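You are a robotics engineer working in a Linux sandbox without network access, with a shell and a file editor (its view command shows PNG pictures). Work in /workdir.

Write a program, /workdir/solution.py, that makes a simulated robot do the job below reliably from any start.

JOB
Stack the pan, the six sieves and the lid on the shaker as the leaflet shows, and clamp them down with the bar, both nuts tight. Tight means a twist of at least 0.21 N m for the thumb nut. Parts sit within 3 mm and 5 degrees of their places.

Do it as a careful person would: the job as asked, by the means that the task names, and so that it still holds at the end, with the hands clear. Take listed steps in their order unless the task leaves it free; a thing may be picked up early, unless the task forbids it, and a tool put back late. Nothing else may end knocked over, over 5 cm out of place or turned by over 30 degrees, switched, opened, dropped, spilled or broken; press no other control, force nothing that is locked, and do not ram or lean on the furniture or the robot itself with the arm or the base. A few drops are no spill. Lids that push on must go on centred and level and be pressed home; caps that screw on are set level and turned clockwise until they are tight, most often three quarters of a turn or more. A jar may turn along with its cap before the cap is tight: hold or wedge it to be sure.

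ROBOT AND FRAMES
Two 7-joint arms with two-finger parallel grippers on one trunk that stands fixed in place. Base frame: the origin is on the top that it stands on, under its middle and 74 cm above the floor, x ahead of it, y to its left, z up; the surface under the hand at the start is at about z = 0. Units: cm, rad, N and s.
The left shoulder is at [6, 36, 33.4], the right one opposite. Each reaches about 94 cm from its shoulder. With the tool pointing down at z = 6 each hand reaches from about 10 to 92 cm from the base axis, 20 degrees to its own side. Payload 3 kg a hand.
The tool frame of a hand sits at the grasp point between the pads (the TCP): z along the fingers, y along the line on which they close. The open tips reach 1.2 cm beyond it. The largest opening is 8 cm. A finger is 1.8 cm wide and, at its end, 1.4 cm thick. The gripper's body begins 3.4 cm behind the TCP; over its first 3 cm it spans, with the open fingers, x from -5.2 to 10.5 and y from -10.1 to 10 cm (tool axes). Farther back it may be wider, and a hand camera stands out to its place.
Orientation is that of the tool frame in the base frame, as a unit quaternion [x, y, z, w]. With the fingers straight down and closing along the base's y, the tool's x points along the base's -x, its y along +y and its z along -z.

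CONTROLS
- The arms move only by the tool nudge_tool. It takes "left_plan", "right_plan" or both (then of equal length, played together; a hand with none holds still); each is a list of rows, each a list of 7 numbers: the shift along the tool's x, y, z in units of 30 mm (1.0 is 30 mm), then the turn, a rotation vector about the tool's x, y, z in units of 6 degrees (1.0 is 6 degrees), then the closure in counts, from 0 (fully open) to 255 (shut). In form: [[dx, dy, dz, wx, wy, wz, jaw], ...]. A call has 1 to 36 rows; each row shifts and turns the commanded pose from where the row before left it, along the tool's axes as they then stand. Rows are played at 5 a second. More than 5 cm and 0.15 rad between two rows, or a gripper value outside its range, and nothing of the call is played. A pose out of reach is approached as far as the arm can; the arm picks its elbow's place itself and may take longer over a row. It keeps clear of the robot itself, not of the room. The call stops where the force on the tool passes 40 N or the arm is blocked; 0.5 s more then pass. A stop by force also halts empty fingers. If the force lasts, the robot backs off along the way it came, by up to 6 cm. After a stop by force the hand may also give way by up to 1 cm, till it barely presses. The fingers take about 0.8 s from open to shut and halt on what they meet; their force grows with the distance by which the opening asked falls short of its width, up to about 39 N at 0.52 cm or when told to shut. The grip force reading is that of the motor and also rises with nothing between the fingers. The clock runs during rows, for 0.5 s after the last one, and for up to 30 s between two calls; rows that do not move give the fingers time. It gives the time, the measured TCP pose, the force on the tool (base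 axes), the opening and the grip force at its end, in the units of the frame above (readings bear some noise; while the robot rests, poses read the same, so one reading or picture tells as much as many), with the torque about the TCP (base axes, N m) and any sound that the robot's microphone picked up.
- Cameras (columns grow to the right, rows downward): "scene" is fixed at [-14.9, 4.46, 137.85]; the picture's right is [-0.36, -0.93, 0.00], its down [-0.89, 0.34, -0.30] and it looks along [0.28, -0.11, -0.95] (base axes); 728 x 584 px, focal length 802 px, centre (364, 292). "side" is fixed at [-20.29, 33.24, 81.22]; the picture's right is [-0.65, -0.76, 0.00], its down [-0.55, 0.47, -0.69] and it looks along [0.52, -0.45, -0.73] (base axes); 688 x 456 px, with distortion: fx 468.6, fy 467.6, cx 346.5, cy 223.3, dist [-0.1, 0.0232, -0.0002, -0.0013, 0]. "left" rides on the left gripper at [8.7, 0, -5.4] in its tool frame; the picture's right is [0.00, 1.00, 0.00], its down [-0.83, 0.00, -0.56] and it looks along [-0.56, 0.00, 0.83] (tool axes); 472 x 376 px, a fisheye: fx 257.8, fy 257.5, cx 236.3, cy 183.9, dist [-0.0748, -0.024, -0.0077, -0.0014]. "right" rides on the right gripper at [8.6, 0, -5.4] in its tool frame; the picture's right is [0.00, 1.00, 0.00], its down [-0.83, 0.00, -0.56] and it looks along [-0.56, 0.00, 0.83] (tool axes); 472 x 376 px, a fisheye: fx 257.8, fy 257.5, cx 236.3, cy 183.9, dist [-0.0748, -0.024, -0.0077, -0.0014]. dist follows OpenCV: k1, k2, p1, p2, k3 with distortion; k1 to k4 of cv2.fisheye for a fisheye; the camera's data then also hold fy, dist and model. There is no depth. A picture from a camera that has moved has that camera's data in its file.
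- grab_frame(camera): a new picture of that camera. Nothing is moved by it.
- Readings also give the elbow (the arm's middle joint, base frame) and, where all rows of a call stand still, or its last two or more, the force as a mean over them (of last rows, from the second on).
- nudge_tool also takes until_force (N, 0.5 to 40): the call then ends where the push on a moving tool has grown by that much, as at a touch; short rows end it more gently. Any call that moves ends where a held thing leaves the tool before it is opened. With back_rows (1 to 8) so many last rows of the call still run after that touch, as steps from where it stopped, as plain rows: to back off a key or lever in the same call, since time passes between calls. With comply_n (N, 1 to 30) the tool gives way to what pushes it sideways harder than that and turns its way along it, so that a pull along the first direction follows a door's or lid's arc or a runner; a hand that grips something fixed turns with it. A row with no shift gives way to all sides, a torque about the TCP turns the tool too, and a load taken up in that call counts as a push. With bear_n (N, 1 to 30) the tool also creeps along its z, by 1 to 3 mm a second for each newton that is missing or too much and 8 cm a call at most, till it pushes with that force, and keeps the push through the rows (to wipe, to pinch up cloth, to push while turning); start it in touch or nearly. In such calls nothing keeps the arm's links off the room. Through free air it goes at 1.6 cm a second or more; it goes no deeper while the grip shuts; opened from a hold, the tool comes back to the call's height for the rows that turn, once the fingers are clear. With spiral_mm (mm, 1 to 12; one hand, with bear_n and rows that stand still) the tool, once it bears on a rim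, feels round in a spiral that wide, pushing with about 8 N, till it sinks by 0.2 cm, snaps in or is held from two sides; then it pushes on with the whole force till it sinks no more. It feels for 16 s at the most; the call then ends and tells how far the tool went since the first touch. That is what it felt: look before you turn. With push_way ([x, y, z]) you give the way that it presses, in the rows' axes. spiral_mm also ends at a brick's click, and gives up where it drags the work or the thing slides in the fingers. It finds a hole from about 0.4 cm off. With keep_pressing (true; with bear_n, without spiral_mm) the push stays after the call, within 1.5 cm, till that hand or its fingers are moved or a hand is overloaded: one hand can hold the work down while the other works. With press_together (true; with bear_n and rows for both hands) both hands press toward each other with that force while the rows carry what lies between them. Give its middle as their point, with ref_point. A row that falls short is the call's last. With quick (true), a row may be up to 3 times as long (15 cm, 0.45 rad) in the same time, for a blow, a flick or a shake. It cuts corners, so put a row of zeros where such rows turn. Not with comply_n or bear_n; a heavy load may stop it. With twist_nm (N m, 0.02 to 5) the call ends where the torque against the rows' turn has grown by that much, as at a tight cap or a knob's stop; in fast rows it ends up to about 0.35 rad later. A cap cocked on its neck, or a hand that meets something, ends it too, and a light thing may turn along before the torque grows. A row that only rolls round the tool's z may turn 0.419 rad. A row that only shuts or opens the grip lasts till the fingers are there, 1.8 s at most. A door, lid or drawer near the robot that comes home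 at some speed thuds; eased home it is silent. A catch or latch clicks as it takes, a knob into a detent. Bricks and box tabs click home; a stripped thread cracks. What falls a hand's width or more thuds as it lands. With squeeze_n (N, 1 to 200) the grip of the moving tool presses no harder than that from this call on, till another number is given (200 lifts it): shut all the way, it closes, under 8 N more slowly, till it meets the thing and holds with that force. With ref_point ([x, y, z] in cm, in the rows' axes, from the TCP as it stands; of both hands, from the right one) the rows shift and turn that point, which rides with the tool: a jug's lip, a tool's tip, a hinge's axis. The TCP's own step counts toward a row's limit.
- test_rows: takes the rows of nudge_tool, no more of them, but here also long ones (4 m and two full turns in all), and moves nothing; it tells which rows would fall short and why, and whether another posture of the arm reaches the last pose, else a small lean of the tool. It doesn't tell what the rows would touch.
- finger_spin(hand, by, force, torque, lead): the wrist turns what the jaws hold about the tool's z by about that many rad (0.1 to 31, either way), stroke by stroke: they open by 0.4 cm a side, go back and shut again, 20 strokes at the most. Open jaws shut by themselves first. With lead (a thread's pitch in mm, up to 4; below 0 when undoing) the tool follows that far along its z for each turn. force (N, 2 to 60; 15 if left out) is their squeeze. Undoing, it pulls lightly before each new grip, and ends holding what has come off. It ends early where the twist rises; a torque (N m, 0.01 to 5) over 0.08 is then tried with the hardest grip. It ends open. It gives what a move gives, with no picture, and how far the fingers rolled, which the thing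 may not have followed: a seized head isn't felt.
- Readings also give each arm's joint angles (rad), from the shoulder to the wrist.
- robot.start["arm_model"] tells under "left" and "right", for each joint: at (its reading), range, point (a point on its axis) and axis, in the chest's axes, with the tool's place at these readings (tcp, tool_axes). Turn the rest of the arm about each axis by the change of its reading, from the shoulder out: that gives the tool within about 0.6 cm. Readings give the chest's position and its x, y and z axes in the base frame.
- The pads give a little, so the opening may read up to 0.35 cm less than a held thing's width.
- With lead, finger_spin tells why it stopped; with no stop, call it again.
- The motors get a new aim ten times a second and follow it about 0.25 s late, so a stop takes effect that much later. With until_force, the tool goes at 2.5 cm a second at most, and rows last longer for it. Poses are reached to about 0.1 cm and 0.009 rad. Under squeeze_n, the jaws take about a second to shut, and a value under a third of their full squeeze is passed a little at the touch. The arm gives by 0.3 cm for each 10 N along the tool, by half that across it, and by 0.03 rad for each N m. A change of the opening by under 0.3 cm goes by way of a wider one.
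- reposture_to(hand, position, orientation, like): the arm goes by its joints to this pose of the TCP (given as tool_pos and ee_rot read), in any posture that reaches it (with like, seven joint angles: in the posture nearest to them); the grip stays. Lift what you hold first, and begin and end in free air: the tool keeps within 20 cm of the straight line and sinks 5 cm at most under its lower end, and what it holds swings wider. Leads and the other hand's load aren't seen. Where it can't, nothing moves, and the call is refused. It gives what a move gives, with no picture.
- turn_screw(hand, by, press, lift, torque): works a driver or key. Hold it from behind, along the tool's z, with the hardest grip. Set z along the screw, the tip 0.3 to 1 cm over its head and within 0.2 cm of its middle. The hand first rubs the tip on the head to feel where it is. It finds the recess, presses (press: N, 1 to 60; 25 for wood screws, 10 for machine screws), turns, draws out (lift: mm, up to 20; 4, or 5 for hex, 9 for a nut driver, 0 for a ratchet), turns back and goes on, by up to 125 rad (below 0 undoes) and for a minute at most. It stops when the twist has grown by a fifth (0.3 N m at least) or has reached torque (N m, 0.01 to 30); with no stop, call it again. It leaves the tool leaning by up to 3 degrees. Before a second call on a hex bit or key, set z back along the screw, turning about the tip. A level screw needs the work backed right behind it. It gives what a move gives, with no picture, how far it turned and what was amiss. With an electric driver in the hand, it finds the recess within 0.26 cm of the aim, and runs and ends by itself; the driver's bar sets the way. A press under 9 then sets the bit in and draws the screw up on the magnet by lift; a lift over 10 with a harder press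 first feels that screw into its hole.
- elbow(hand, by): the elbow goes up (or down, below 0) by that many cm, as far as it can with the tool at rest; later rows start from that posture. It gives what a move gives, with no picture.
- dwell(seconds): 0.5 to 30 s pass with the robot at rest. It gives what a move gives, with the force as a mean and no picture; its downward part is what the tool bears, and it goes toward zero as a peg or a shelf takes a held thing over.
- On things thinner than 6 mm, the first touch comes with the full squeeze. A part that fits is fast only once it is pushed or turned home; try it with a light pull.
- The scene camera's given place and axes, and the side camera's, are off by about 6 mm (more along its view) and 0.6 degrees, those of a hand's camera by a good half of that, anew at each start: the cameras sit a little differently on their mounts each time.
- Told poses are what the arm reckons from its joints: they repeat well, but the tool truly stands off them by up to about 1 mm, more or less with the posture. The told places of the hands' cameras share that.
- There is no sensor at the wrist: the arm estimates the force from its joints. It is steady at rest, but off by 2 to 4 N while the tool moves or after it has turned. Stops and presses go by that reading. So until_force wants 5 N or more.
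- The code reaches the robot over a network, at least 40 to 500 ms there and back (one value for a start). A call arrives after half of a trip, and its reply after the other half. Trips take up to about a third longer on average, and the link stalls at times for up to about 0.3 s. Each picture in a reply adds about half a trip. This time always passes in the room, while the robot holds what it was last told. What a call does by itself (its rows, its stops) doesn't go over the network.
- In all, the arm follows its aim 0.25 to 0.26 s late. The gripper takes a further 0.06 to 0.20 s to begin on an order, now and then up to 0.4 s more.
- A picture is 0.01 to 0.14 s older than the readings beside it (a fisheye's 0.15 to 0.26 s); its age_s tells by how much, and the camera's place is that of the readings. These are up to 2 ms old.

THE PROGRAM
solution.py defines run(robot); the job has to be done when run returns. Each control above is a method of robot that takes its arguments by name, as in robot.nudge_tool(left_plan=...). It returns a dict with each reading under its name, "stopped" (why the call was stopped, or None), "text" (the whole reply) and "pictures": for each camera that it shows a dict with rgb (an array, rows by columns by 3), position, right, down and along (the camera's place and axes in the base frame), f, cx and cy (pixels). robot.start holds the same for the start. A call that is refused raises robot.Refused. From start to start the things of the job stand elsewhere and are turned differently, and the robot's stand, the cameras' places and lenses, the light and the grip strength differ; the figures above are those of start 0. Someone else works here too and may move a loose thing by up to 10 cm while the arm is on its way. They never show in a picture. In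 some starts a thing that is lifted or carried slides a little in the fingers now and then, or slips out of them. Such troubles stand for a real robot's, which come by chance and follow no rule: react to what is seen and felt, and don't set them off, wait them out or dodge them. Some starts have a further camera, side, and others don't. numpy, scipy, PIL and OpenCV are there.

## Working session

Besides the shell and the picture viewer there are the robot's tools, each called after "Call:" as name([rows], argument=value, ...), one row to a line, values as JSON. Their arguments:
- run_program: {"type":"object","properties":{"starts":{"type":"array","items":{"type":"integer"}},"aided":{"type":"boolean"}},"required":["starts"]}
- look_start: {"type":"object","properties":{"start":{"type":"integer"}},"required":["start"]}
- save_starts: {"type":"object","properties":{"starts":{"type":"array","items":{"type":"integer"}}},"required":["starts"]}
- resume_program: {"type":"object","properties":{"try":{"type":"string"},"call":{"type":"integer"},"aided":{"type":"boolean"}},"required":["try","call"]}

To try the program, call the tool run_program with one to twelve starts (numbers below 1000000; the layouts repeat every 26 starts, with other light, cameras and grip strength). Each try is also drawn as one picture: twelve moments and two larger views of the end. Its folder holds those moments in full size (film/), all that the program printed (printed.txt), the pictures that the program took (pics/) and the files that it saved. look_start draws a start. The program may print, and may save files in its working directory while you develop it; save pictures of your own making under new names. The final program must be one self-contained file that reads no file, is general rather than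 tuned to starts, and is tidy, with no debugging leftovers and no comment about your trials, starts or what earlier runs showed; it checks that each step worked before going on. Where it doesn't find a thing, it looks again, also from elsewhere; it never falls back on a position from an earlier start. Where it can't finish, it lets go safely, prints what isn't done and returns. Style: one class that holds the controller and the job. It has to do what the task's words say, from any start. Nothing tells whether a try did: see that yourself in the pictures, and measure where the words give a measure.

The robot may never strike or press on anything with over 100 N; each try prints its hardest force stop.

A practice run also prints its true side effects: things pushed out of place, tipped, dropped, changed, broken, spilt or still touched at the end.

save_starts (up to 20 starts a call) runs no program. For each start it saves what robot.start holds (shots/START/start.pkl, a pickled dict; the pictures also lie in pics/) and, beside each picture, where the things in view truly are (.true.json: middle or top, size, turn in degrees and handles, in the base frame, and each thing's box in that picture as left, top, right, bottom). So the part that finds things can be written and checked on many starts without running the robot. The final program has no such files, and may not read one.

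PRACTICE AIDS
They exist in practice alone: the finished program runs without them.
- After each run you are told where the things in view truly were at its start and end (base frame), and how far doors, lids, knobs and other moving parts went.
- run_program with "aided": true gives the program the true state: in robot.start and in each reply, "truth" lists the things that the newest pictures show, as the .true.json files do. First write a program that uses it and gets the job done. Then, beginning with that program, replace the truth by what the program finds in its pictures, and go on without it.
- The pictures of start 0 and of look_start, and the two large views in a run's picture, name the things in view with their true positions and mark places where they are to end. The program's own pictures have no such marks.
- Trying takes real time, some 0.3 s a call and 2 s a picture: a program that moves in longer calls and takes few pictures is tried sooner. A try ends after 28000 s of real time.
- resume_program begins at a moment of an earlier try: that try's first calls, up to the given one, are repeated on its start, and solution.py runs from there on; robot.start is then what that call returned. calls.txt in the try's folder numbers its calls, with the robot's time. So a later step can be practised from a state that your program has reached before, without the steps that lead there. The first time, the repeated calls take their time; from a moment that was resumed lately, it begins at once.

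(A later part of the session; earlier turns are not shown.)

```bash
cd /workdir; cat src/c_see.py src/d_fit.py
```

```text
# ---------------------------------------------------------------- the cameras

CELL = 0.25
FAINT = 0.04
MOUNT_DOUBT = np.array([0.25, 0.25, 0.4, 0.005, 0.005, 0.005])
ARM_DOUBT = np.array([0.04, 0.04, 0.04, 0.0015, 0.0015, 0.0015])
MAP = np.moveaxis(np.mgrid[-8:72:CELL, -70:106:CELL], 0, 2)


def as_view(picture):
    """A picture as the camera data, colours and edges that the functions below work on."""
    rgb = picture["rgb"].astype(np.float32)
    height, width = rgb.shape[:2]
    red, green, blue = np.moveaxis(rgb, 2, 0)
    view = dict(origin=np.array(picture["position"], float), model=picture.get("model"), dist=picture.get("dist"),
                axes=np.stack([picture["right"], picture["down"], picture["along"]], 1),
                focal=np.array([picture["f"], picture.get("fy", picture["f"])]),
                centre=np.array([picture["cx"], picture["cy"]]), usable=np.zeros((height, width), np.float32), rgb=rgb,
                plain=np.dstack([(red + green + blue) / 3, 1.5 * (blue - red), 1.5 * (green - (red + blue) / 2)]))
    view["edges"] = edge_tensor(view["plain"])
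    view["usable"][2:-2, 2:-2] = 1
    if view["model"] == "fisheye":
        v, u = np.mgrid[:height, :width]
        view["usable"] *= (np.hypot(u - width / 2, v - height / 2) < 0.48 * width) & (v < 0.9 * height)
    return view


def edge_tensor(plain):
    """The products of a picture's slopes along its columns and rows, against the brightness round about."""
    plain = cv2.GaussianBlur(plain, (0, 0), 0.6)
    level = cv2.GaussianBlur(plain[..., 0], (0, 0), 4)[..., None] + 12
    du, dv = np.gradient(plain, axis=1) / level, np.gradient(plain, axis=0) / level
    return np.dstack([(du * du).sum(2), (du * dv).sum(2), (dv * dv).sum(2)])


def remounted(view, mount):
    """The view with its camera shifted and turned on its mount (six numbers, in the camera's axes)."""
    return dict(view, origin=view["origin"] + view["axes"] @ mount[:3], axes=view["axes"] @ rot_vec(mount[3:]))


def project(view, points):
    """Pixels of points (..., 3); those behind the camera or far aside fall outside the picture."""
    local = (points - view["origin"]) @ view["axes"]
    k, aside = view["dist"], np.hypot(local[..., 0], local[..., 1]) + 1e-9
    angle = np.arctan2(aside, local[..., 2])
    if view["model"] == "fisheye":
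        a2 = angle * angle
        flat = local[..., :2] * (angle * (1 + a2 * (k[0] + a2 * (k[1] + a2 * (k[2] + a2 * k[3])))) / aside)[..., None]
    else:
        flat = local[..., :2] / np.maximum(local[..., 2:], 1e-3)
        if k is not None:
            r2 = np.minimum((flat ** 2).sum(-1, keepdims=True), 4)
            flat = (flat * (1 + r2 * (k[0] + r2 * (k[1] + r2 * k[4])) + 2 * (flat @ [k[3], k[2]])[..., None])
                    + r2 * [k[3], k[2]])
    return np.where(angle[..., None] < 1.2, view["centre"] + view["focal"] * flat, -100)


def sample(image, pixels, method=cv2.INTER_LINEAR):
    grid = pixels.astype(np.float32).reshape(len(pixels), -1, 2)
    return cv2.remap(image, grid, None, method).reshape(pixels.shape[:-1] + image.shape[2:])


def in_picture(view, points):
    return sample(view["usable"], project(view, points)) > 0.99


def sight_room(view, point, solids):
    """How much of the bench round a point shows past the solids, as a radius; below zero the point is hidden."""
    share = np.linspace(1, 3 / np.linalg.norm(point - view["origin"]), 80)
    return (distance(view["origin"] + share[:, None] * (point - view["origin"]), solids) / share).min()


def at_height(xy, z):
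    return np.concatenate([xy, np.broadcast_to(z, np.shape(xy)[:-1])[..., None]], -1)


def kernel_grid(reach):
    steps = np.arange(-round(reach / CELL), round(reach / CELL) + 1) * CELL
    return np.meshgrid(steps, steps, indexing="ij")


def mean_over(image, shape):
    """For each cell of a map, the mean of the map over a shape centred there."""
    return cv2.filter2D(image, -1, (shape / shape.sum()).astype(np.float32), borderType=cv2.BORDER_CONSTANT)


def find_ring(view):
    """How well the best dark ring on a colourless plate shows, and its middle."""
    pixels = project(view, at_height(MAP, RING_TOP))
    grey, usable = np.log(sample(view["rgb"], pixels) + 8).mean(2), sample(view["usable"], pixels)
    x, y = kernel_grid(5)
    radius, sector = np.hypot(x, y), np.floor((np.arctan2(y, x) / np.pi + 1) * 4) % 8
    contrast = []
    for k in range(8):
        inside, ring, outside = (mean_over(grey, (sector == k) & (radius > low) & (radius < high))
                                 for low, high in ((1.4, 2.4), (2.8, 3.4), (3.8, 4.6)))
        contrast.append(np.minimum(inside, outside) - ring)
    score = np.sort(contrast, 0)[1:4].mean(0) * (mean_over(usable, radius < 5) > 0.99)
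    best = np.unravel_index(score.argmax(), score.shape)
    return float(score[best]), MAP[best].copy()



# ---------------------------------------------------------------- fitting outlines

# The edges that outline a shape: the radius or the half sides, the height, the part that shows and a shift along x.
NEAR, FAR, ALL = 1, -1, 0
EDGES = {
    "shaker": [(3.44, 5.46, NEAR, 0), (3.44, 5.91, FAR, 0), (2.79, 5.89, NEAR, 0), (2.79, 5.48, FAR, 0),
               ((4.53, 7.54), 5.18, NEAR, 0), ((4.53, 7.54), 5.52, FAR, 0), ((6.95, 8.45), 4.07, FAR, 0)],
    "pan": [(2.8, 2.61, NEAR, 0), (2.82, 0.48, NEAR, 0), (2.94, 2.68, FAR, 0), (2.75, 0.71, FAR, 0)],
    "sieve": [(2.79, 2.43, NEAR, 0), (2.94, 2.13, NEAR, 0), (2.91, 0.75, NEAR, 0), (2.96, 2.44, FAR, 0), (2.75, 0.7, FAR, 0)],
    "lid": [(2.88, 1.02, NEAR, 0), (1.55, 0.94, NEAR, 0), (0.94, 3.02, NEAR, 0),
            (2.91, 0.96, FAR, 0), (1.55, 1.41, FAR, 0), (0.7, 3.18, FAR, 0)],
    "nut": [(1.43, 1.82, NEAR, 0), (1.46, 0.55, NEAR, 0), (1.43, 1.78, FAR, 0), (0.42, 1.79, ALL, 0)],
    "bar": [((7.69, 1.59), 0.0, NEAR, 0), ((7.69, 1.59), 1.14, FAR, 0), (1.0, 1.17, ALL, 0),
            (0.48, 1.16, ALL, STUD_SPAN), (0.48, 1.16, ALL, -STUD_SPAN)],
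    "upturned pan": [(2.65, 2.7, ALL, 0), (2.94, 2.15, NEAR, 0), (2.94, 0.05, NEAR, 0)],
    "upturned sieve": [(2.96, 0.35, NEAR, 0), (2.96, 1.8, NEAR, 0), (2.7, 2.45, ALL, 0), (2.42, 1.9, FAR, 0)],
    "upturned lid": [(2.62, 3.2, ALL, 0), (2.95, 2.45, NEAR, 0)],
    "upturned nut": [(1.47, 0.2, NEAR, 0), (1.48, 1.26, ALL, 0), (0.86, 1.72, NEAR, 0), (0.41, 1.78, ALL, 0)],
}
LEVEL = np.eye(6)[[0, 1, 5]]
TILTS = [0.26 * ring * rot_z(yaw)[:, 0] for ring in range(7) for yaw in np.linspace(0, 2 * np.pi, 1 + 5 * ring, endpoint=False)]


def outline(shape, eye):
    """Points on the edges of a shape that show from the eye, and the edges' directions, in the shape's frame."""
    points, tangents = [], []
    for size, height, part, shift in EDGES[shape]:
        if np.ndim(size):
            xs, ys = (np.linspace(0.4 - half, half - 0.4, int(4 * half) + 2) for half in size)
            rows = np.array([(x, s * size[1], 0, s) for s in (1, -1) for x in xs]
                            + [(s * size[0], y, s, 0) for s in (1, -1) for y in ys])
            xy, outward = rows[:, :2], rows[:, 2:]
        else:
            outward = rot_z(np.linspace(0, 2 * np.pi, 8 + int(16 * size), endpoint=False))[:, :2, 0]
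            xy = size * outward + [shift, 0]
        shows = part * ((eye[:2] - xy) * outward).sum(1) >= 0
        points.append(at_height(xy[shows], height))
        tangents.append(np.cross(at_height(outward[shows], 0.0), UP))
    return np.concatenate(points), np.concatenate(tangents)


def edge_normals(view, points, tangents):
    pixels = project(view, points)
    along = project(view, points + 0.01 * tangents) - pixels
    return pixels, along[:, ::-1] * [1, -1] / (np.linalg.norm(along, axis=1, keepdims=True) + 1e-9)


def edge_strength(view, pixels, normals):
    """How strongly the picture changes across, and not along, an edge with these normals."""
    xx, xy, yy = np.moveaxis(sample(view["edges"], pixels, cv2.INTER_CUBIC), -1, 0)
    across = xx * normals[..., 0] ** 2 + 2 * xy * normals[..., 0] * normals[..., 1] + yy * normals[..., 1] ** 2
    return np.maximum(np.sqrt(abs(across)) - np.sqrt(abs(xx + yy - across)), 0) * (sample(view["usable"], pixels) > 0.99)


def match_edges(view, points, tangents, reach):
    """For each point the nearby pixel where an edge runs its way, that edge's normal and the match's weight."""
    pixels, normals = edge_normals(view, points, tangents)
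    steps = np.arange(-reach, reach + 0.01, 0.125)
    strength = edge_strength(view, pixels[:, None] + steps[:, None] * normals[:, None], normals[:, None])
    peaks = (strength[:, 1:-1] > strength[:, :-2]) & (strength[:, 1:-1] >= strength[:, 2:])
    strength = strength[:, 1:-1] * peaks
    best = (strength / (1 + (steps[1:-1] / reach) ** 2)).argmax(1)
    found = strength[np.arange(len(best)), best]
    return pixels + steps[1:-1][best, None] * normals, normals, found ** 2 / (found ** 2 + FAINT ** 2)


def moved(thing, twist):
    """A thing after a shift and a turn about its place, six numbers in base axes."""
    return dict(thing, at=thing["at"] + twist[:3], axes=rot_vec(twist[3:]) @ thing["axes"])


def seen_outline(view, thing):
    """The outline of a thing as a view shows it; from below, that of its other side."""
    shape, eye = thing["shape"], (view["origin"] - thing["at"]) @ thing["axes"]
    if eye[2] > 1 or shape not in OTHER_SIDE:
        return outline(shape, eye)
    top = SHAPES[shape]["height"] * UP
    points, tangents = outline(OTHER_SIDE[shape], top + eye * [1, 1, -1])
    return top + points * [1, 1, -1], tangents


def search_pose(view, thing, twists, penalties=0.0):
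    """The thing moved by the one of the twists (n, 6) that best lays its outline on edges, with a score for that."""
    points, tangents = (local @ thing["axes"].T for local in seen_outline(view, thing))
    _, normals = edge_normals(view, thing["at"] + points, tangents)
    tried = thing["at"] + twists[:, None, :3] + points @ np.swapaxes(rot_vec(twists[:, 3:]), 1, 2)
    strength = edge_strength(view, project(view, tried), normals)
    scores = (strength / (strength + FAINT)).mean(1) - penalties
    return dict(moved(thing, twists[scores.argmax()]), score=scores.max())


def twist_grid(freedoms, *ranges):
    """Twists that step through the freedoms (rows of six), each over its range: a reach and a step."""
    steps = [np.arange(-round(reach / step), round(reach / step) + 1) * step for reach, step in ranges]
    return np.stack(np.meshgrid(*steps), -1).reshape(-1, len(ranges)) @ freedoms


def fit_pose(views, thing, freedoms, reaches=(2.5, 1.5, 1.5)):
    """Moves a thing till its outline lies on the edges; each freedom is a twist as large as the doubt about it.

    The thing that is returned also tells the share of its outline that found an edge, and its twist's covariance.
    """
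    amounts, steps = np.zeros(len(freedoms)), 1e-3 * np.eye(len(freedoms))
    for reach in reaches:
        now, matches = moved(thing, amounts @ freedoms), []
        for view in views:
            points, tangents = seen_outline(view, now)
            matches.append((view, points, *match_edges(view, now["at"] + points @ now["axes"].T, tangents @ now["axes"].T, reach)))
        weights = np.concatenate([match[-1] for match in matches])

        def misses(amounts):
            there = moved(thing, amounts @ freedoms)
            return np.concatenate([((project(view, there["at"] + points @ there["axes"].T) - pixels) * normals).sum(1)
                                   for view, points, pixels, normals, _ in matches])

        slopes = np.stack([misses(amounts + step) - misses(amounts - step) for step in steps], 1) / 2e-3
        for _ in range(6):
            miss = misses(amounts)
            weighted = slopes.T * weights / (1 + (miss / 0.6) ** 2)
            spread = np.linalg.inv(weighted @ slopes + np.eye(len(amounts)))
            amounts = amounts - spread @ (weighted @ miss + amounts)
    return dict(moved(thing, amounts @ freedoms), doubt=freedoms.T @ spread @ freedoms,
                match=float((weights / (1 + (misses(amounts) / 0.8) ** 4)).mean()))


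def fit_level(view, thing, reach, step=0.1):
    """Fits a thing that stands at a known height, within reach of where it is thought to be."""
    return fit_pose([view], search_pose(view, thing, twist_grid(LEVEL[:2], (reach, step), (reach, step))), 0.3 * LEVEL[:2])


def fit_round(view, shape, centre):
    """Fits a round thing on the bench to a circle that was seen, which may be its edge at any height."""
    sight = centre - view["origin"]
    drift = sight / sight[2]
    freedoms = np.c_[rot_z(np.arctan2(drift[1], drift[0])).T[:2], np.zeros((2, 3))]
    guess = dict(shape=shape, at=(centre + drift * (1.5 - centre[2])) * [1, 1, 0], axes=np.eye(3))
    twists = twist_grid(freedoms, (0.3 + 1.2 * np.hypot(*drift[:2]), 0.12), (0.36, 0.12))
    return fit_pose([view], search_pose(view, guess, twists), 0.3 * LEVEL[:2])


def fit_bar(view, bar):
    """Fits the bar, which may lie on the bench, on its rest or aslant between the two."""
    fits, sight = [], view["origin"] - bar["at"]
    for height, pitch in [(0, 0), (1.4, 0)] + [(7.7 * abs(pitch), pitch) for pitch in (-0.16, -0.1, 0.1, 0.16)]:
        yaw = np.arctan2(bar["axes"][1, 0], bar["axes"][0, 0])
        guess = dict(bar, at=bar["at"] + sight * (height - bar["at"][2]) / sight[2], axes=rot_z(yaw) @ rot_y(pitch))
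        guess = search_pose(view, guess, twist_grid(LEVEL, (0.75, 0.15), (0.75, 0.15), (0.075, 0.015)))
        fits.append(fit_pose([view], guess, np.diag([0.3, 0.3, 0.15, 0.04, 0.04, 0.03])))
    return max(fits, key=lambda fit: fit["match"])


def fit_fallen(views, shape, centre):
    """Fits a round thing that may lie raised, aslant or upside down, near the first view's line of sight to centre."""
    sight, size, fits = centre - views[0]["origin"], SHAPES[shape], []
    shifts, free = twist_grid(LEVEL[:2], *[(1.5, size["radius"] / 10)] * 2), np.diag([0.5, 0.5, 0.7, 0.15, 0.15, 0.15])
    for view, side in product(views[1:], (shape, OTHER_SIDE[shape])):
        soft, guesses = dict(view, edges=cv2.GaussianBlur(view["edges"], (0, 0), 1.0)), []
        for axes, height in product(rot_vec(TILTS), (1.3, 2.6, 3.9, 5.5, 7.0)):
            middle = centre + sight * (height - centre[2]) / sight[2]
            if axes[:, 2] @ (view["origin"] - middle) > 0.35 * np.linalg.norm(view["origin"] - middle):
                guesses.append(search_pose(soft, dict(shape=side, at=middle - axes[:, 2] * size["height"] / 2, axes=axes), shifts))
        for guess in sorted(guesses, key=lambda guess: -guess["score"])[:8]:
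            fits.append(fit_pose(views, fit_pose([view], guess, free, (4, 2)), free, (6, 4, 2.5, 1.5)))
    fit = max(fits, key=lambda fit: fit["match"])
    return dict(fit, axes=Rotation.align_vectors([fit["axes"][:, 2]], [UP])[0].as_matrix()), fits


def fit_load(view, load, tcp, axes):
    """The load as it lies in the fingers now: it may have slid, most likely toward their tips, and tipped."""
    expected = dict(shape=load["shape"], at=tcp + axes @ load["at"], axes=axes @ load["axes"])
    shifts, tip = np.c_[axes.T, np.zeros((3, 3))], np.r_[np.cross(axes[:, 1], expected["at"] - tcp), axes[:, 1]]
    amounts = twist_grid(np.eye(3), (0.6, 0.1), (1.0, 0.1), (0.24, 0.03))
    slid = search_pose(view, expected, amounts @ [shifts[0], shifts[2], tip], abs(amounts) @ [0.15, 0.03, 0.15])
    kept, slid = (fit_pose([view], thing, np.r_[0.04 * shifts, [0.01 * tip]], (2, 1.5)) for thing in (expected, slid))
    if slid["match"] < max(kept["match"] + 0.1, 0.35):
        return dict(load, match=kept["match"])
    return dict(load, at=(slid["at"] - tcp) @ axes * [1, 0, 1], axes=axes.T @ slid["axes"], match=slid["match"])


def as_shaker(place):
    return dict(shape="shaker", at=np.r_[place[:2], 0.0], axes=rot_z(place[2]))


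def calibrate(views, place, doubt):
    """From one hand's views of the empty shaker: the shaker's place (x, y, yaw) and how the camera sits on its mount.

    Each view shows the shaker a little off; that twist is put down to the place, the mount and the arm's own error.
    """
    doubts = np.r_[doubt, doubt, doubt / 10, MOUNT_DOUBT]
    values = np.zeros(len(doubts))
    for reach in (1.6, 0.4, 0.0):
        shaker = as_shaker(place + values[:3])
        normal, push, matched = np.diag(doubts ** -2.0), -values / doubts ** 2, 0
        for view in views:
            view = remounted(view, values[3:])
            seen = search_pose(view, shaker, twist_grid(LEVEL[:2], (reach, 0.1), (reach, 0.1)))
            seen = fit_pose([view], seen, np.diag([0.5, 0.5, 0.5, 0.02, 0.02, 0.03]))
            if seen["match"] > 0.35:
                axes = view["axes"].T
                by_mount = np.block([[-axes, 0 * axes], [np.cross(shaker["at"] - view["origin"], axes), -axes]]).T
                slopes = np.c_[LEVEL.T, by_mount]
                weighted = slopes.T @ np.linalg.inv(seen["doubt"] + by_mount * ARM_DOUBT ** 2 @ by_mount.T)
                normal += weighted @ slopes
                push += weighted @ np.r_[seen["at"] - shaker["at"], turn_between(shaker["axes"], seen["axes"])]
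                matched += 1
        values += np.linalg.solve(normal, push)
    return place + values[:3], values[3:], matched
```

```bash
cd /workdir; cat src/e_spot.py src/m_ctl.py
```

```text
# ---------------------------------------------------------------- spotting things on the bench

# The tints of the sieves' bands, as red against green and blue against green: the direction in degrees, and the strength.
TINTS = dict(zip(SIEVES, ((52, 0.4), (117, 0.32), (-133, 0.45), (-64, 0.7), (-24, 0.8), (-2, 0.8))))
YAWS = np.radians(np.arange(0, 180, 6))


def chroma(colours):
    """Red and blue against green, as shares of the brightness that calm down in the dark."""
    return (colours[..., ::2] - colours[..., 1:2]) / (colours.mean(-1, keepdims=True) + 10)


def tints(view, points):
    """The chroma of the picture at these points, with the bench, which is the bluest thing about, taken for grey."""
    spots = at_height(MAP[::6, ::6].reshape(-1, 2), 0.0)
    spots = spots[in_picture(view, spots)]
    spots = spots[np.argsort(np.linalg.norm(spots - points.reshape(-1, 3).mean(0), axis=1))[:700]]
    colours = sample(view["rgb"], project(view, spots))
    blueness = chroma(colours) @ [-1, 1]
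    bench = np.median(colours[blueness >= np.median(blueness)], 0) + 1
    return chroma(sample(view["rgb"], project(view, points)) * bench.mean() / bench)


def band_vote(view, thing):
    """The name that the wall of a sieve or the pan shows, and a weight up to 1 for how tall and strong it shows."""
    eye = view["origin"] - thing["at"]
    wall = thing["at"] + 2.92 * rot_z(np.arctan2(eye[1], eye[0]) + np.linspace(-0.8, 0.8, 15))[:, :, 0]
    wall = wall + np.multiply.outer([[0.75], [1.15], [1.45], [1.75], [2.13]], UP)
    tall = min(np.linalg.norm(project(view, wall[0, 7]) - project(view, wall[-1, 7])), 10) / 12
    if tall < 0.25 or np.hypot(*eye[:2]) < 6 or not in_picture(view, wall).all():
        return None, 0.0
    red, blue = np.median(tints(view, wall[1:-1]), (0, 1))
    strength = np.hypot(red, blue)
    if strength > 0.2:
        name = max(TINTS, key=lambda name: np.cos(np.arctan2(blue, red) - np.radians(TINTS[name][0])))
        return name, tall * min(strength / TINTS[name][1], 1) ** 2
    return ("pan", tall ** 1.5) if strength < 0.07 else (None, 0.0)


def edge_field(view, height):
    """For each cell of the map at that height, the doubled direction of the edge there, as long as the edge is clear."""
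    pixels = project(view, at_height(MAP, height))
    blur = 0.3 * CELL * view["focal"][0] / max(view["origin"][2], 10)
    yy, xy, xx = np.moveaxis(edge_tensor(sample(cv2.GaussianBlur(view["plain"], (0, 0), blur), pixels)), 2, 0)
    weight = cv2.erode(sample(view["usable"], pixels), None) / (xx + yy + FAINT ** 2)
    return (xx - yy) * weight, 2 * xy * weight


def contour_score(field, size, yaw=0.0):
    """For each cell, how much of a circle (size is its radius) or rectangle (its half sides) round it shows as edges."""
    x, y = kernel_grid(np.max(size) + 1)
    if np.ndim(size):
        along, across = np.moveaxis(abs(np.dstack([x, y]) @ rot_z(yaw)[:2, :2]) - size, 2, 0)
        weight, normal = np.exp(-(np.maximum(along, across) / 0.45) ** 2), yaw + np.pi / 2 * (across > along)
    else:
        weight, normal = np.exp(-((np.hypot(x, y) - size) / 0.25) ** 2), np.arctan2(y, x)
    return sum(cv2.filter2D(part, -1, weight * wave(2 * normal) / weight.sum()) for part, wave in zip(field, (np.cos, np.sin)))


def rest_scores(view):
    """For each yaw and cell, how much of the bar's rest, two blocks and a web, shows brown there."""
    points = at_height(MAP, 1.0)
    brown = (np.minimum(*np.moveaxis(tints(view, points) * [1, -1], 2, 0)) > 0.23) & in_picture(view, points)
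    places = [abs(np.dstack(kernel_grid(5.5)) @ rot_z(yaw)[:2, :2]) for yaw in YAWS]
    shapes = [(place[..., 0] < 4.6) & (place[..., 1] < np.where(place[..., 0] > 3.4, 2.5, 1.0)) for place in places]
    return [mean_over(brown.astype(np.float32), shape) for shape in shapes]


def spot_things(view, shows):
    """The things that a picture shows on the bench; shows tells whether a point of the bench is in sight."""
    low, discs = edge_field(view, 1.2), ("sieve", "pan", "lid")
    scores = [(discs, 2.45, 0.52, [contour_score(edge_field(view, 2.45), 2.85)]),
              (discs, 1.2, 0.54, [contour_score(low, 2.9)]),
              (("tin",), 9.0, 0.75, [contour_score(edge_field(view, 9.0), 3.72)]),
              (("nut",), 1.2, 0.62, [contour_score(low, 1.48)]),
              (("bar",), 1.2, 0.48, [contour_score(low, BAR_HALF[:2], yaw) for yaw in YAWS]),
              (("rest",), 1.0, 0.35, rest_scores(view))]
    found = []
    for shapes, height, enough, by_yaw in scores:
        score = np.max(by_yaw, 0)
        peaks = np.argwhere((score == cv2.dilate(score, np.ones((15, 15)))) & (score > enough))
        for i, j in sorted(peaks, key=lambda cell: -score[tuple(cell)]):
            at = np.r_[MAP[i, j], 0]
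            if not shows(at + 1.5 * UP):
                continue
            thing = dict(shape=shapes[0], at=at, axes=rot_z(YAWS[np.argmax([turned[i, j] for turned in by_yaw])]), match=1.0)
            if shapes[0] == "bar":
                thing = fit_bar(view, thing)
            elif shapes[0] in EDGES:
                thing = max((fit_round(view, shape, at + height * UP) for shape in shapes), key=lambda fit: fit["match"])
            taken = [part for other in found if other["shape"] != "bar" for part in thing_solids(other)]
            if score[i, j] + thing["match"] > enough + 0.6 and distance(thing["at"] + UP, taken) > 0.8:
                found.append(thing)
                if shapes[0] in ("bar", "rest"):
                    break
    return found


def find_leaflet(view, shaker):
    """The middle of the leaflet's foot and its yaw, where paper best meets bench, and the contrast there."""
    up, across = np.array([np.sin(LEAFLET_LEAN), 0, np.cos(LEAFLET_LEAN)]), np.array([0, 1.0, 0])
    pairs = [(y * across + 1.2 * up, y * across - [1.2, 0, 0]) for y in np.linspace(-19, 19, 12)]
    pairs += [(s * up + side * 19.8 * across, s * up + side * 22.2 * across) for s in np.linspace(2, 16, 6) for side in (1, -1)]
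    places = twist_grid(np.eye(3), (8, 0.5), (18, 0.5), (0.14, 0.035)) + [shaker[0] + 21, shaker[1], 0]
    points = at_height(places[:, :2], 0.0)[:, None] + np.reshape(pairs, (-1, 3)) @ np.swapaxes(rot_z(places[:, 2]), 1, 2)
    paper = np.clip(tints(view, points) @ [2.5, -2.5], 0, 1) * (sample(view["plain"], project(view, points))[..., 0] > 50)
    usable = in_picture(view, points)
    contrast = ((paper[:, ::2] - paper[:, 1::2]) * usable[:, ::2] * usable[:, 1::2]).mean(1)
    return places[contrast.argmax()], contrast.max()


def same_thing(known, found):
    apart = np.linalg.norm((known["at"] - found["at"])[:2])
    if {known["shape"], found["shape"]} & {"bar", "rest", "tin"}:
        return known["shape"] == found["shape"] and apart < (3 if found["shape"] == "tin" else np.inf if found["shape"] == "rest" else 4)
    return apart < 2.5


def same_way(axes, old):
    """The axes of a thing whose ends look alike, pointing the way that they did before."""
    return axes if axes[:, 0] @ old[:, 0] > 0 else axes @ rot_z(np.pi)


def name_thing(thing, vote, weight):
    """A sieve or the pan gets its name once the votes on its wall are clear; a good new look outweighs old ones."""
    thing["name"] = thing["shape"]
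    if thing["shape"] in ("sieve", "pan"):
        votes = thing["votes"] = {name: old * (1 - weight) for name, old in thing["votes"].items()}
        votes[vote] = votes.get(vote, 0) + weight
        name = max(votes, key=votes.get)
        thing["name"] = name if 3 * votes[name] - 2 * sum(votes.values()) > 0.25 else None
        thing["shape"] = "pan" if thing["name"] == "pan" else "sieve"

class Stuck(Exception):
    """The job can't go on."""


class SieveStacker:
    """Drives the two arms and does the job."""

    def __init__(self, robot):
        self.robot = robot
        self.state = robot.start
        self.aim = {hand: self.pose(hand) for hand in HANDS}
        self.opening = {hand: 8.0 for hand in HANDS}
        self.held = {hand: None for hand in HANDS}
        self.things = []
        self.fixtures = pole_solids()
        self.mounts = {camera: np.zeros(6) for camera in (*HANDS, "scene")}
        self.shaker = None
        self.shaker_for = {}
        self.failed = []
        self.placed = []
        self.seats = {}
        self.working = None
        self.trail = {hand: [] for hand in HANDS}

    # ------------------------------------------------------------ readings

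    def joints(self, hand):
        return np.array(self.state[hand + "_joint angles"], float)

    def pose(self, hand):
        return (np.array(self.state[hand + "_tool_pos"], float),
                Rotation.from_quat(self.state[hand + "_ee_rot"]).as_matrix())

    def width(self, hand):
        return self.state[hand + "_width"]

    def stopped_by(self, words):
        return words in (self.state["stopped"] or "")

    # ------------------------------------------------------------ free room

    def obstacles(self, ignore=None, loose=True):
        """What the arms keep off, as solids; ignore is a thing, or "stack"."""
        solids = self.fixtures + [s for thing in self.things if loose and thing is not ignore for s in thing_solids(thing)]
        if self.placed and ignore != "stack":
            top = max(SEAT[name] for name in self.placed) + 3
            half = (1.5, STUD_SPAN if "bar" in self.placed else 1.5, top - 1.3)
            solids.append(solid(np.r_[self.shaker[:2], 0], half, 1.3, rot_z(self.shaker[2])))
        return solids

    def tool_balls(self, hand):
        """The hand, its fingers and what they hold."""
        load = self.held[hand]
        return np.r_[hand_balls(SHAPES[load["shape"]]["width"]), load_balls(load)] if load else hand_balls(self.opening[hand])

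    def clearance(self, hand, q, solids, tool_balls, other_q=PARKED):
        """The room to spare in each of the postures q (..., 7); below zero the arm comes too near something."""
        centres, radii, link = arm_balls(hand, q, tool_balls)
        fingers = np.arange(len(link)) >= len(link) - len(tool_balls) + len(HAND_BALLS)
        room = np.minimum(distance(centres, solids), np.where(fingers, np.inf, centres[..., 2]))
        room -= radii + np.where(fingers, FINGER_GAP, np.take(LINK_GAP, link))
        others, other_radii, _ = arm_balls(OTHER[hand], other_q, hand_balls(8))
        far, near = link >= 5, link < 2
        return np.minimum.reduce([
            room[..., link > 0].min(-1),
            ball_gaps(centres, radii, others, other_radii + OTHER_GAP),
            ball_gaps(centres[..., far, :], radii[far], centres[..., near, :], radii[near] + SELF_GAP),
            ball_gaps(centres[..., link >= 3, :], radii[link >= 3], FOOT_BALLS[:, :3], FOOT_BALLS[:, 3])])

    def approaches(self, goals, solids, tool_balls, lines=((0, 0, 0),)):
        """Ways to come in a straight line to one of the goals, roughly the best first.

        A goal is a dict with hand, point, axes and cost. A way adds the shift (back) and the turn to where that
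        line begins, and the posture (top) there. Each of the lines to try is a rise, a level shift square to
        the jaws and a change of the lean.
        """
        choices = []
        balls = np.array([goal["point"] + tool_balls[:, :3] @ goal["axes"].T for goal in goals]).reshape(-1, len(tool_balls), 3)
        off_feet = ball_gaps(balls, tool_balls[:, 3], FOOT_BALLS[:, :3], FOOT_BALLS[:, 3]) > 0
        for goal, room in zip(goals, (distance(balls, solids) - tool_balls[:, 3]).min(1) * off_feet):
            if room > FINGER_GAP:
                q = postures(goal["hand"], goal["point"], goal["axes"])
                q = q[np.argsort(strain(q))[:60:3]]
                setbacks = sum(2 * (abs(q - top).max(1) < 1.0) for hand, top in self.failed if hand == goal["hand"])
                choices += [(cost, goal, row) for cost, row in zip(strain(q) + goal["cost"] + 2 / (0.3 + room) + setbacks, q)]
        choices.sort(key=lambda choice: choice[0])
        for first in range(0, min(len(choices), 1800), 60):
            ways = []
            for hand in HANDS:
                batch = [choice for choice in choices[first:first + 60] if choice[1]["hand"] == hand]
                q = np.reshape([choice[2] for choice in batch], (-1, 7))
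                left = np.flatnonzero(self.clearance(hand, q, solids, tool_balls) > 0)
                for rank, (rise, aside, lean) in enumerate(lines):
                    if not len(left):
                        break
                    jaws = np.array([batch[k][1]["axes"][:, 1] for k in left])
                    back, turn = rise * UP + aside * np.cross(jaws, UP), -lean * jaws
                    path = follow(hand, q[left], back, turn, steps=int(np.linalg.norm(back[0]) / 2.5) + 1)
                    room = self.clearance(hand, path, solids, tool_balls).min(0)
                    good = (room > 0) & within_limits(path).all(0) & within_limits(path[-1], at_rest=True)
                    for k in np.flatnonzero(good):
                        cost, goal, _ = batch[left[k]]
                        cost += (strain(path[:, k]).max() / 2 + 0.2 * rank + 0.3 / (0.5 + room[k])
                                 + 0.05 * abs(path[-1, k] - self.joints(hand)).sum())
                        ways.append(dict(goal, back=back[k], turn=turn[k], top=path[-1, k], cost=cost))
                    left = left[~good]
            yield from sorted(ways, key=lambda way: way["cost"])

    def line_is_free(self, hand, point, axes, ignore=None):
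        start, start_axes = self.aim[hand]
        path = follow(hand, self.joints(hand)[None], point - start, turn_between(start_axes, axes))
        room = self.clearance(hand, path, self.obstacles(ignore), hand_balls(self.opening[hand] or self.width(hand)))
        return room.min() > -0.25

    def route(self, hand, goal, ceiling):
        """Postures that lead the arm to the goal along free straight lines in its joints, or None.

        A load is carried no higher than the ceiling.
        """
        solids, tool_balls = self.obstacles() + [solid((0, 0, -10), (300, 300, 0), 10 + ROUTE_FLOOR)], self.tool_balls(hand)
        nodes = ends = np.array([self.joints(hand), goal])

        def room(q):
            return self.clearance(hand, q, solids, tool_balls, self.joints(OTHER[hand]))

        def upright(q):
            tcp, axes = tool_pose(hand, q)
            return (axes[..., 2, 2] < -0.2) & (tcp[..., 2] < ceiling) if self.held[hand] else axes[..., 2, 2] < 0.5

        end_room, end_tcp = np.minimum(room(ends) - 0.2, ROUTE_GAP), tool_pose(hand, ends)[0]
        vias = [[swing, lean, 0, bend, 0, np.pi - lean - bend + tip, ends[:, 6].mean()]
                for swing in np.linspace(-1.5, 1.5, 7) for lean, bend, tip in ((-0.2, 1.9, 0), (0.3, 1.3, 0), (-0.8, 2.1, 0.3))]
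        for shift in ((0, 0, 12), (10, 0, 10), (8, 8, 8), (8, -8, 8)):
            vias += list(follow(hand, ends, shift, steps=3)[-1])
        vias, tested, chance = np.array(vias + self.trail[hand][-6:]), {}, np.random.default_rng(len(self.failed))
        for spread in (0.25, 0.4, 0.6, 0.6):
            nodes = np.r_[nodes, vias[within_limits(vias, at_rest=True) & upright(vias) & (room(vias) > ROUTE_GAP)][:50]]
            lengths = np.linalg.norm((nodes[:, None] - nodes) * [1, 1, 1, 1, 0.5, 0.5, 0.1], axis=2) + 0.5
            for _ in range(50):
                for (a, b), free in tested.items():
                    lengths[a, b] = lengths[b, a] = lengths[a, b] * free
                reach, before = dijkstra(lengths, indices=1, return_predecessors=True)
                if np.isinf(reach[0]):
                    break
                stops = [0]
                while stops[-1] != 1:
                    stops.append(before[stops[-1]])
                for a, b in zip(stops, stops[1:]):
                    if (a, b) not in tested:
                        path = np.linspace(nodes[a], nodes[b], int(abs(nodes[a] - nodes[b]).max() / 0.06) + 2)
                        away = np.linalg.norm(tool_pose(hand, path)[0][:, None] - end_tcp, axis=2)
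                        spare = np.minimum((end_room + np.maximum(away - 10, 0) / 10).min(1), ROUTE_GAP)
                        tested[a, b] = upright(path[1:]).all() and (room(path) > spare).all()
                    if not tested[a, b]:
                        break
                else:
                    return nodes[stops[1:]]
            share = np.clip(chance.uniform(-0.5, 1.5, (400, 1)), 0, 1)
            vias = ends[0] + share * (ends[1] - ends[0]) + chance.normal(0, spread, (400, 7))
        return None

    # ------------------------------------------------------------ moves

    def take_reply(self, hand, reply):
        self.state = reply
        if self.held[hand] and (self.stopped_by("left the tool") or self.width(hand) < 0.5):
            print(f"The {self.held[hand]['shape']} slipped out of the {hand} hand.")
            self.held[hand] = None

    def nudge(self, hand, rows, **options):
        jaw = 255 if self.opening[hand] == 0 else round(255 * (1 - self.opening[hand] / 8))
        plan = [[float(v) for v in row] + [jaw] for row in rows]
        self.take_reply(hand, self.robot.nudge_tool(**{hand + "_plan": plan}, **options))

    def slide(self, hand, point, axes=None, step=3.5, turn_step=0.12, **options):
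        """Moves the tool in a straight line; tells whether it got there."""
        start, start_axes = self.aim[hand]
        axes = start_axes if axes is None else axes
        shift, turn = point - start, turn_between(start_axes, axes)
        count = int(min(35, max(np.linalg.norm(shift) / step, np.linalg.norm(turn) / turn_step))) + 1
        passed = rot_vec(np.outer(np.arange(count) / count, turn)) @ start_axes
        self.nudge(hand, np.c_[shift @ passed / 3, turn @ passed / np.radians(6)] / count, **options)
        now, now_axes = self.pose(hand)
        there = (not self.state["stopped"] and np.linalg.norm(now - point) < 0.6
                 and np.linalg.norm(turn_between(now_axes, axes)) < 0.05)
        self.aim[hand] = (np.array(point, float), axes) if there else (now, now_axes)
        return there

    def set_opening(self, hand, opening, **options):
        self.opening[hand] = opening
        self.nudge(hand, np.zeros((1, 6)), **options)

    def swing(self, hand, q, halvings=2):
        """Moves the arm by its joints to a posture close by, in shorter steps where the robot refuses."""
        point, axes = tool_pose(hand, q)
        try:
            self.take_reply(hand, self.robot.reposture_to(hand=hand, position=point.tolist(), like=q.tolist(),
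                                                          orientation=Rotation.from_matrix(axes).as_quat().tolist()))
        except self.robot.Refused:
            return halvings > 0 and all(self.swing(hand, stop, halvings - 1) for stop in ((self.joints(hand) + q) / 2, q))
        there = not self.state["stopped"] and np.linalg.norm(self.pose(hand)[0] - point) < 0.6
        self.aim[hand] = (point, axes) if there else self.pose(hand)
        return there and abs(self.joints(hand) - q).max() < 0.45

    def travel(self, hand, goal):
        """Takes the arm through free air to a posture; tells whether it got there."""
        stops = self.route(hand, goal, 42) if self.held[hand] else None
        if stops is None:
            stops = self.route(hand, goal, np.inf)
        for stop in () if stops is None else stops:
            start = self.joints(hand)
            self.trail[hand].append(start)
            count = int((abs(stop - start) / [1.1, 1.1, 1.1, 1.1, 1.4, 1.4, 3.0]).max()) + 1
            if not all(self.swing(hand, q) for q in np.linspace(start, stop, count + 1)[1:]):
                return False
        return stops is not None
```

```bash
cd /workdir; cat src/n_plan.py src/o_look.py
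```

```text
    def park(self, hand):
        return any(abs(self.joints(hand) - PARKED).max() < 0.2 or self.travel(hand, PARKED) for _ in range(2))

    def reach(self, ways):
        """Takes an arm to the top of the first of the ways that it can get to, and returns that way."""
        loads, known = dict(self.held), len(self.failed)
        for way in islice(ways, 40):
            hand = way["hand"]
            if any(failed == hand and abs(top - way["top"]).max() < 0.3 for failed, top in self.failed[known:]):
                continue
            there = self.park(OTHER[hand]) and self.travel(hand, way["top"])
            if self.held[hand] is not loads[hand]:
                return None
            if there:
                return way
            self.failed.append((hand, way["top"]))
            if len(self.failed) > known + 6:
                break
        return None

    # ------------------------------------------------------------ choosing views, grips and spots

    def view_ways(self, target, heights, hands, yaws):
        """Ways to a pose from which a hand's camera looks aslant at a target."""
        goals = []
        for hand, height, yaw, slant in product(hands, heights, np.radians(yaws), (0.6, 0.9, 0.3)):
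            point = np.r_[target[:2], height] - (slant * (height + 5.4 - target[2]) - 8.7) * rot_z(yaw)[:, 0]
            cost = height / 10 + 4 * abs(slant - 0.7) + 0.5 * (hand != self.working)
            goals.append(dict(hand=hand, point=point, axes=tool_axes(yaw), cost=cost))
        return self.approaches(goals, self.obstacles(), hand_balls(8))

    def seat_place(self, hand, name, offset=0.0):
        """Where a part's underside belongs, as that arm reckons it."""
        shaker = self.shaker_for.get(hand, self.shaker)
        return np.r_[shaker[:2], SEAT[name]] + offset * rot_z(shaker[2])[:, 1]

    def seat_ways(self, hand, name, load, offset=0.0):
        """Ways to bring a load down on its seat on the shaker; offset is along the line of the rods."""
        at, goals = self.seat_place(hand, name, offset), []
        for yaw in np.radians((90, -90) if name == "bar" else (54, 126, -54, -126, 0, 180)):
            point, axes = tool_for(load, at, rot_z(self.shaker[2] + yaw))
            goals.append(dict(hand=hand, point=point, axes=axes, cost=0.0, yaw=self.shaker[2] + yaw))
        balls = hand_balls(SHAPES[load["shape"]]["width"] + 1.2)
        return self.approaches(goals, self.obstacles("stack"), balls, [(HOVER - goals[0]["point"][2], 0, 0)])

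    def seat_cost(self, hand, name, load, offset):
        """How well this hand could seat a part gripped so; None where it can't."""
        key = (hand, name, load["lean"], load["shift"], offset)
        if key not in self.seats:
            way = next(self.seat_ways(hand, name, load, offset), None)
            self.seats[key] = way and way["cost"]
        return self.seats[key]

    def grip_ways(self, thing, name, offset, direct):
        """Ways to grip a thing: so that it can go directly on to its seat, or else anyhow."""
        shape = thing["shape"]
        leans, shifts, rolls = GRIPS[shape if shape in GRIPS else "disc"][not direct]
        spins = (0, 180) if shape == "bar" else range(0, 360, 15 if direct else 10)
        opening, goals = SHAPES[shape]["opening"], []
        for hand, lean, shift, roll in product(HANDS, np.radians(leans), shifts, np.radians(rolls)):
            load = held_as(shape, lean, shift)
            onward = self.seat_cost(hand, name, load, offset) if direct else 0.0
            if onward is not None:
                cost = onward + 2.5 * abs(lean) + 0.3 * abs(shift) + 8 * abs(roll) + 0.5 * (hand != self.working)
                grip = dict(hand=hand, cost=cost, load=load, roll=roll, floor=0.05, opening=opening, direct=direct)
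                goals += [grip_goal(thing, dict(grip, spin=spin)) for spin in np.radians(spins)]
        return self.approaches(goals, self.obstacles(thing), hand_balls(opening), GRIP_LINES)

    def drag_ways(self, thing, name, offset):
        """Ways to press the shut fingers on a flat thing and to pull it along the bench to where it can be gripped."""
        shape, solids, body, goals = thing["shape"], self.obstacles(thing), load_balls(thing), []
        if shape not in DRAGS or thing["at"][2] > 0.35:
            return
        for hand, lean, shift, spin in product(HANDS, (0, -0.25, 0.25, -0.5, 0.5), DRAGS[shape], np.radians(range(0, 360, 15))):
            load = held_as(shape, lean)
            load["at"] -= shift * load["axes"] @ rot_z(-spin)[:, 0]
            goals.append(grip_goal(thing, dict(hand=hand, cost=5 * abs(lean), load=load, spin=spin, roll=0, opening=0,
                                               floor=SHAPES[shape]["height"])))
        ways = list(islice(self.approaches(goals, solids, hand_balls(0), GRIP_LINES), 60))
        for direct, length, yaw in product((True, False) if ways else (), (7, 14, 21), np.radians(range(0, 360, 10))):
            pull = length * rot_z(yaw)[:, 0]
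            room = (distance(body[:, :3] + np.linspace(0, 1, 12)[:, None, None] * pull, solids) - body[:, 3]).min(1)
            if (room.min() > min(room[0], 0.5) - 0.05 and room[-1] > 2
                    and next(self.grip_ways(dict(thing, at=thing["at"] + pull), name, offset, direct), None)):
                for way in ways:
                    hand = way["hand"]
                    path = follow(hand, follow(hand, way["top"][None], -way["back"], -way["turn"])[-1], pull)
                    if within_limits(path).all() and self.clearance(hand, path, solids, hand_balls(0)).min() > 0:
                        yield dict(way, pull=pull)
                        break

    def pick_ways(self, thing, name, offset):
        """An awkward direct grip gives way to lifting the thing to a better spot; where grips fail, it is dragged."""
        drags = self.drag_ways(thing, name, offset)
        if thing["misses"] > 2:
            yield from islice(drags, 2)
        first = list(islice(self.grip_ways(thing, name, offset, True), 4))
        easy = [way for way in first if way["cost"] < AWKWARD or thing.get("shifted")]
        yield from chain(easy, islice(self.grip_ways(thing, name, offset, False), 4), first[len(easy):], drags)

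    def spot_ways(self, hand, name=None, offset=0.0):
        """Ways to set the load down on a free spot; with a name, one from which it can be taken on to that seat."""
        load, solids = self.held[hand], self.obstacles()
        spots = at_height(np.mgrid[-10:20:4, -40:44:4].reshape(2, -1).T + self.shaker[:2], 0.0)
        free = np.minimum(distance(spots + 2 * UP, solids), 12)
        reach = np.array([np.linalg.norm(spots[:, :2] - SHOULDER[h][:2], axis=1) for h in HANDS])
        awkward = (np.maximum(38 - reach, 0) + np.maximum(reach - 70, 0)).sum(0)
        for k in np.argsort(awkward / 2 - free)[:25]:
            if free[k] < SHAPES[load["shape"]]["radius"] + 2:
                continue
            goals = []
            for yaw in np.radians(np.arange(0, 360, 30)):
                point, axes = tool_for(load, spots[k], rot_z(yaw))
                goals.append(dict(hand=hand, point=point, axes=axes, cost=0.0, at=spots[k], yaw=yaw))
            for way in islice(self.approaches(goals, solids, hand_balls(SHAPES[load["shape"]]["opening"]), GRIP_LINES[:2]), 1):
                there = dict(shape=load["shape"], at=spots[k], axes=rot_z(way["yaw"] * (load["shape"] == "bar")))
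                if name is None or next(self.grip_ways(there, name, offset, True), None):
                    yield dict(way, thing=there)


    # ------------------------------------------------------------ looking

    def picture(self, camera):
        """A new view from a camera, with the solids that may block it."""
        view = remounted(as_view(self.robot.grab_frame(camera=camera)["pictures"][camera]), self.mounts[camera])
        view["arms"] = [solid((6, y, 0), (0, 0, 12), 8.0) for y in (36, -36)]
        for hand in HANDS:
            centres, radii, _ = arm_balls(hand, self.joints(hand), self.tool_balls(hand))
            view["arms"] += [solid(centre, rounding=radius) for centre, radius in zip(centres, radii)]
        return view

    def look(self, camera):
        view = self.picture(camera)
        self.note(view)
        return view

    def note(self, view):
        """Brings the list of things up to date with a view."""
        screens = view["arms"] + self.obstacles(loose=False)
        by_hand = view["model"] == "fisheye"

        def blur(at):
            return np.linalg.norm(at - view["origin"]) ** 2 / (100 * view["origin"][2]) if by_hand else 0.6

        def shows(at):
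            return (at[0] > -3 and blur(at) < 1.3 and sight_room(view, at, screens) > 0
                    and distance(at * [1, 1, 0], self.fixtures) > 0.8)

        unseen = list(self.things)
        for found in spot_things(view, shows):
            thing = next((old for old in unseen if same_thing(old, found)), None)
            if thing is None:
                thing = dict(found, votes={}, blur=np.inf, sightings=0, reads=0, misses=0)
                self.things.append(thing)
            unseen = [old for old in unseen if old is not thing]
            doubt = blur(found["at"])
            if doubt < 1.3 * thing["blur"] or np.linalg.norm((found["at"] - thing["at"])[:2]) > 2 * doubt + 0.5:
                thing.update(shape=found["shape"], at=found["at"], axes=same_way(found["axes"], thing["axes"]), blur=doubt)
            thing["sightings"] += 1 + by_hand
            name_thing(thing, *(band_vote(view, found) if found["shape"] in ("sieve", "pan") and by_hand else (None, 0.0)))
        for thing in unseen:
            radius = min(SHAPES[thing["shape"]]["radius"], 5)
            rim = thing["at"] + (radius + 1) * rot_z(np.arange(6.0))[:, :, 0]
            if (by_hand and thing["shape"] in EDGES and blur(thing["at"]) < 0.55 and in_picture(view, rim).all()
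                    and sight_room(view, thing["at"] + 1.5 * UP, screens) > radius + 0.5
                    and fit_level(view, thing, 0.45, 0.15)["match"] < 0.5):
                self.forget(thing)

    def knows(self, thing):
        return any(other is thing for other in self.things)

    def forget(self, thing):
        self.things = [other for other in self.things if other is not thing]

    def ring_views(self):
        """Views that may show the shaker: the scene camera's, then those of the hands as they sweep the bench from on high."""
        for hand in HANDS:
            self.park(hand)
        yield self.picture("scene")
        for swing, hand in product((0.0, 0.5, -0.5), HANDS):
            if self.travel(hand, PARKED + swing * np.eye(7)[0]):
                yield self.picture(hand)
            self.park(hand)

    def locate_shaker(self):
        """Finds the shaker and the leaflet, measures the shaker with both hands, and notes what lies about."""
        for view in self.ring_views():
            contrast, ring = find_ring(view)
            if contrast < 0.3:
                continue
            self.shaker, self.things = np.r_[ring, 0.0], []
            foot, _ = find_leaflet(view, self.shaker)
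            self.set_fixtures(foot)
            self.note(view)
            views = [seen for hand in HANDS for seen in self.calibrate_hand(hand, foot)]
            if self.shaker_for:
                break
        else:
            raise Stuck("the shaker was not found")
        shift, self.things = np.r_[self.shaker[:2] - ring, 0], []
        self.set_fixtures(foot + shift)
        if view["model"] != "fisheye":
            self.mounts["scene"][:3] = shift @ view["axes"]
            self.note(remounted(view, self.mounts["scene"]))
        for view in views:
            self.note(view)

    def set_fixtures(self, leaflet):
        self.fixtures = (pole_solids() + shaker_solids(self.shaker) + room_solids(self.shaker)
                         + [leaflet_solid(leaflet[:2], leaflet[2])])

    def calibrate_hand(self, hand, leaflet):
        """Looks at the shaker from all sides and then from between its rods; returns the views, put right."""
        views, start, doubt = [], self.shaker, 0.2 if self.shaker_for else 1.5
        self.working = hand
        for yaw in range(0, 360, 90):
            if self.reach(self.view_ways(np.r_[self.shaker[:2], RING_TOP], (32, 40), [hand], (yaw, yaw - 30, yaw + 30))):
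                views.append(self.picture(hand))
        place, mount, matched = calibrate(views, start, doubt)
        if matched >= 2 or (matched and self.shaker_for):
            if not self.shaker_for:
                self.shaker = place
                self.set_fixtures(leaflet)
            self.shaker_for[hand] = place
            way = self.reach(chain(*(self.seat_ways(hand, "pan", held_as("pan", lean)) for lean in (0, -np.pi / 4))))
            if way:
                self.opening[hand] = 7.0
                for height in (12, 4.5):
                    self.slide(hand, way["point"] + height * UP)
                    views.append(self.picture(hand))
                self.slide(hand, way["point"] + way["back"])
                self.shaker_for[hand], mount, _ = calibrate(views, start, doubt)
            self.mounts[hand] = mount
        return [remounted(view, self.mounts[hand]) for view in views]

    def look_at(self, target, heights, yaws=range(0, 360, 30)):
        way = self.reach(self.view_ways(target, heights, HANDS, yaws))
        if way:
            self.look(way["hand"])

    def searches(self):
        """Looks from ever more places, pausing after each."""
        yield
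        yield from self.read_bands()
        for hand in HANDS:
            self.park(hand)
        for camera in ("scene", *HANDS):
            self.look(camera)
        yield
        yield from self.read_bands()
        for y, x in product((-15, 15, -40, 40), (-18, 0, 22)):
            self.look_at(np.r_[self.shaker[:2] + (x, y), 0], (30, 40))
            yield
            yield from self.read_bands()

    def read_bands(self):
        """Looks closely at each sieve or pan that has no name yet, pausing after each look."""
        for thing, sides in product(list(self.things), ((0, 360), (0, 180), (180, 360))):
            if thing["name"] is None and thing["reads"] < 5 and self.knows(thing):
                thing["reads"] += 1
                self.look_at(thing["at"], (13, 18, 26, 36), range(*sides, 30))
                yield

    def find(self, name):
        for _ in self.searches():
            found = [thing for thing in self.things if thing["name"] == name and thing["misses"] < 6]
            if found:
                return max(found, key=lambda thing: min(thing["sightings"], 6) - 2 * thing["misses"])
        raise Stuck(f"the {name} was not found within reach")
```

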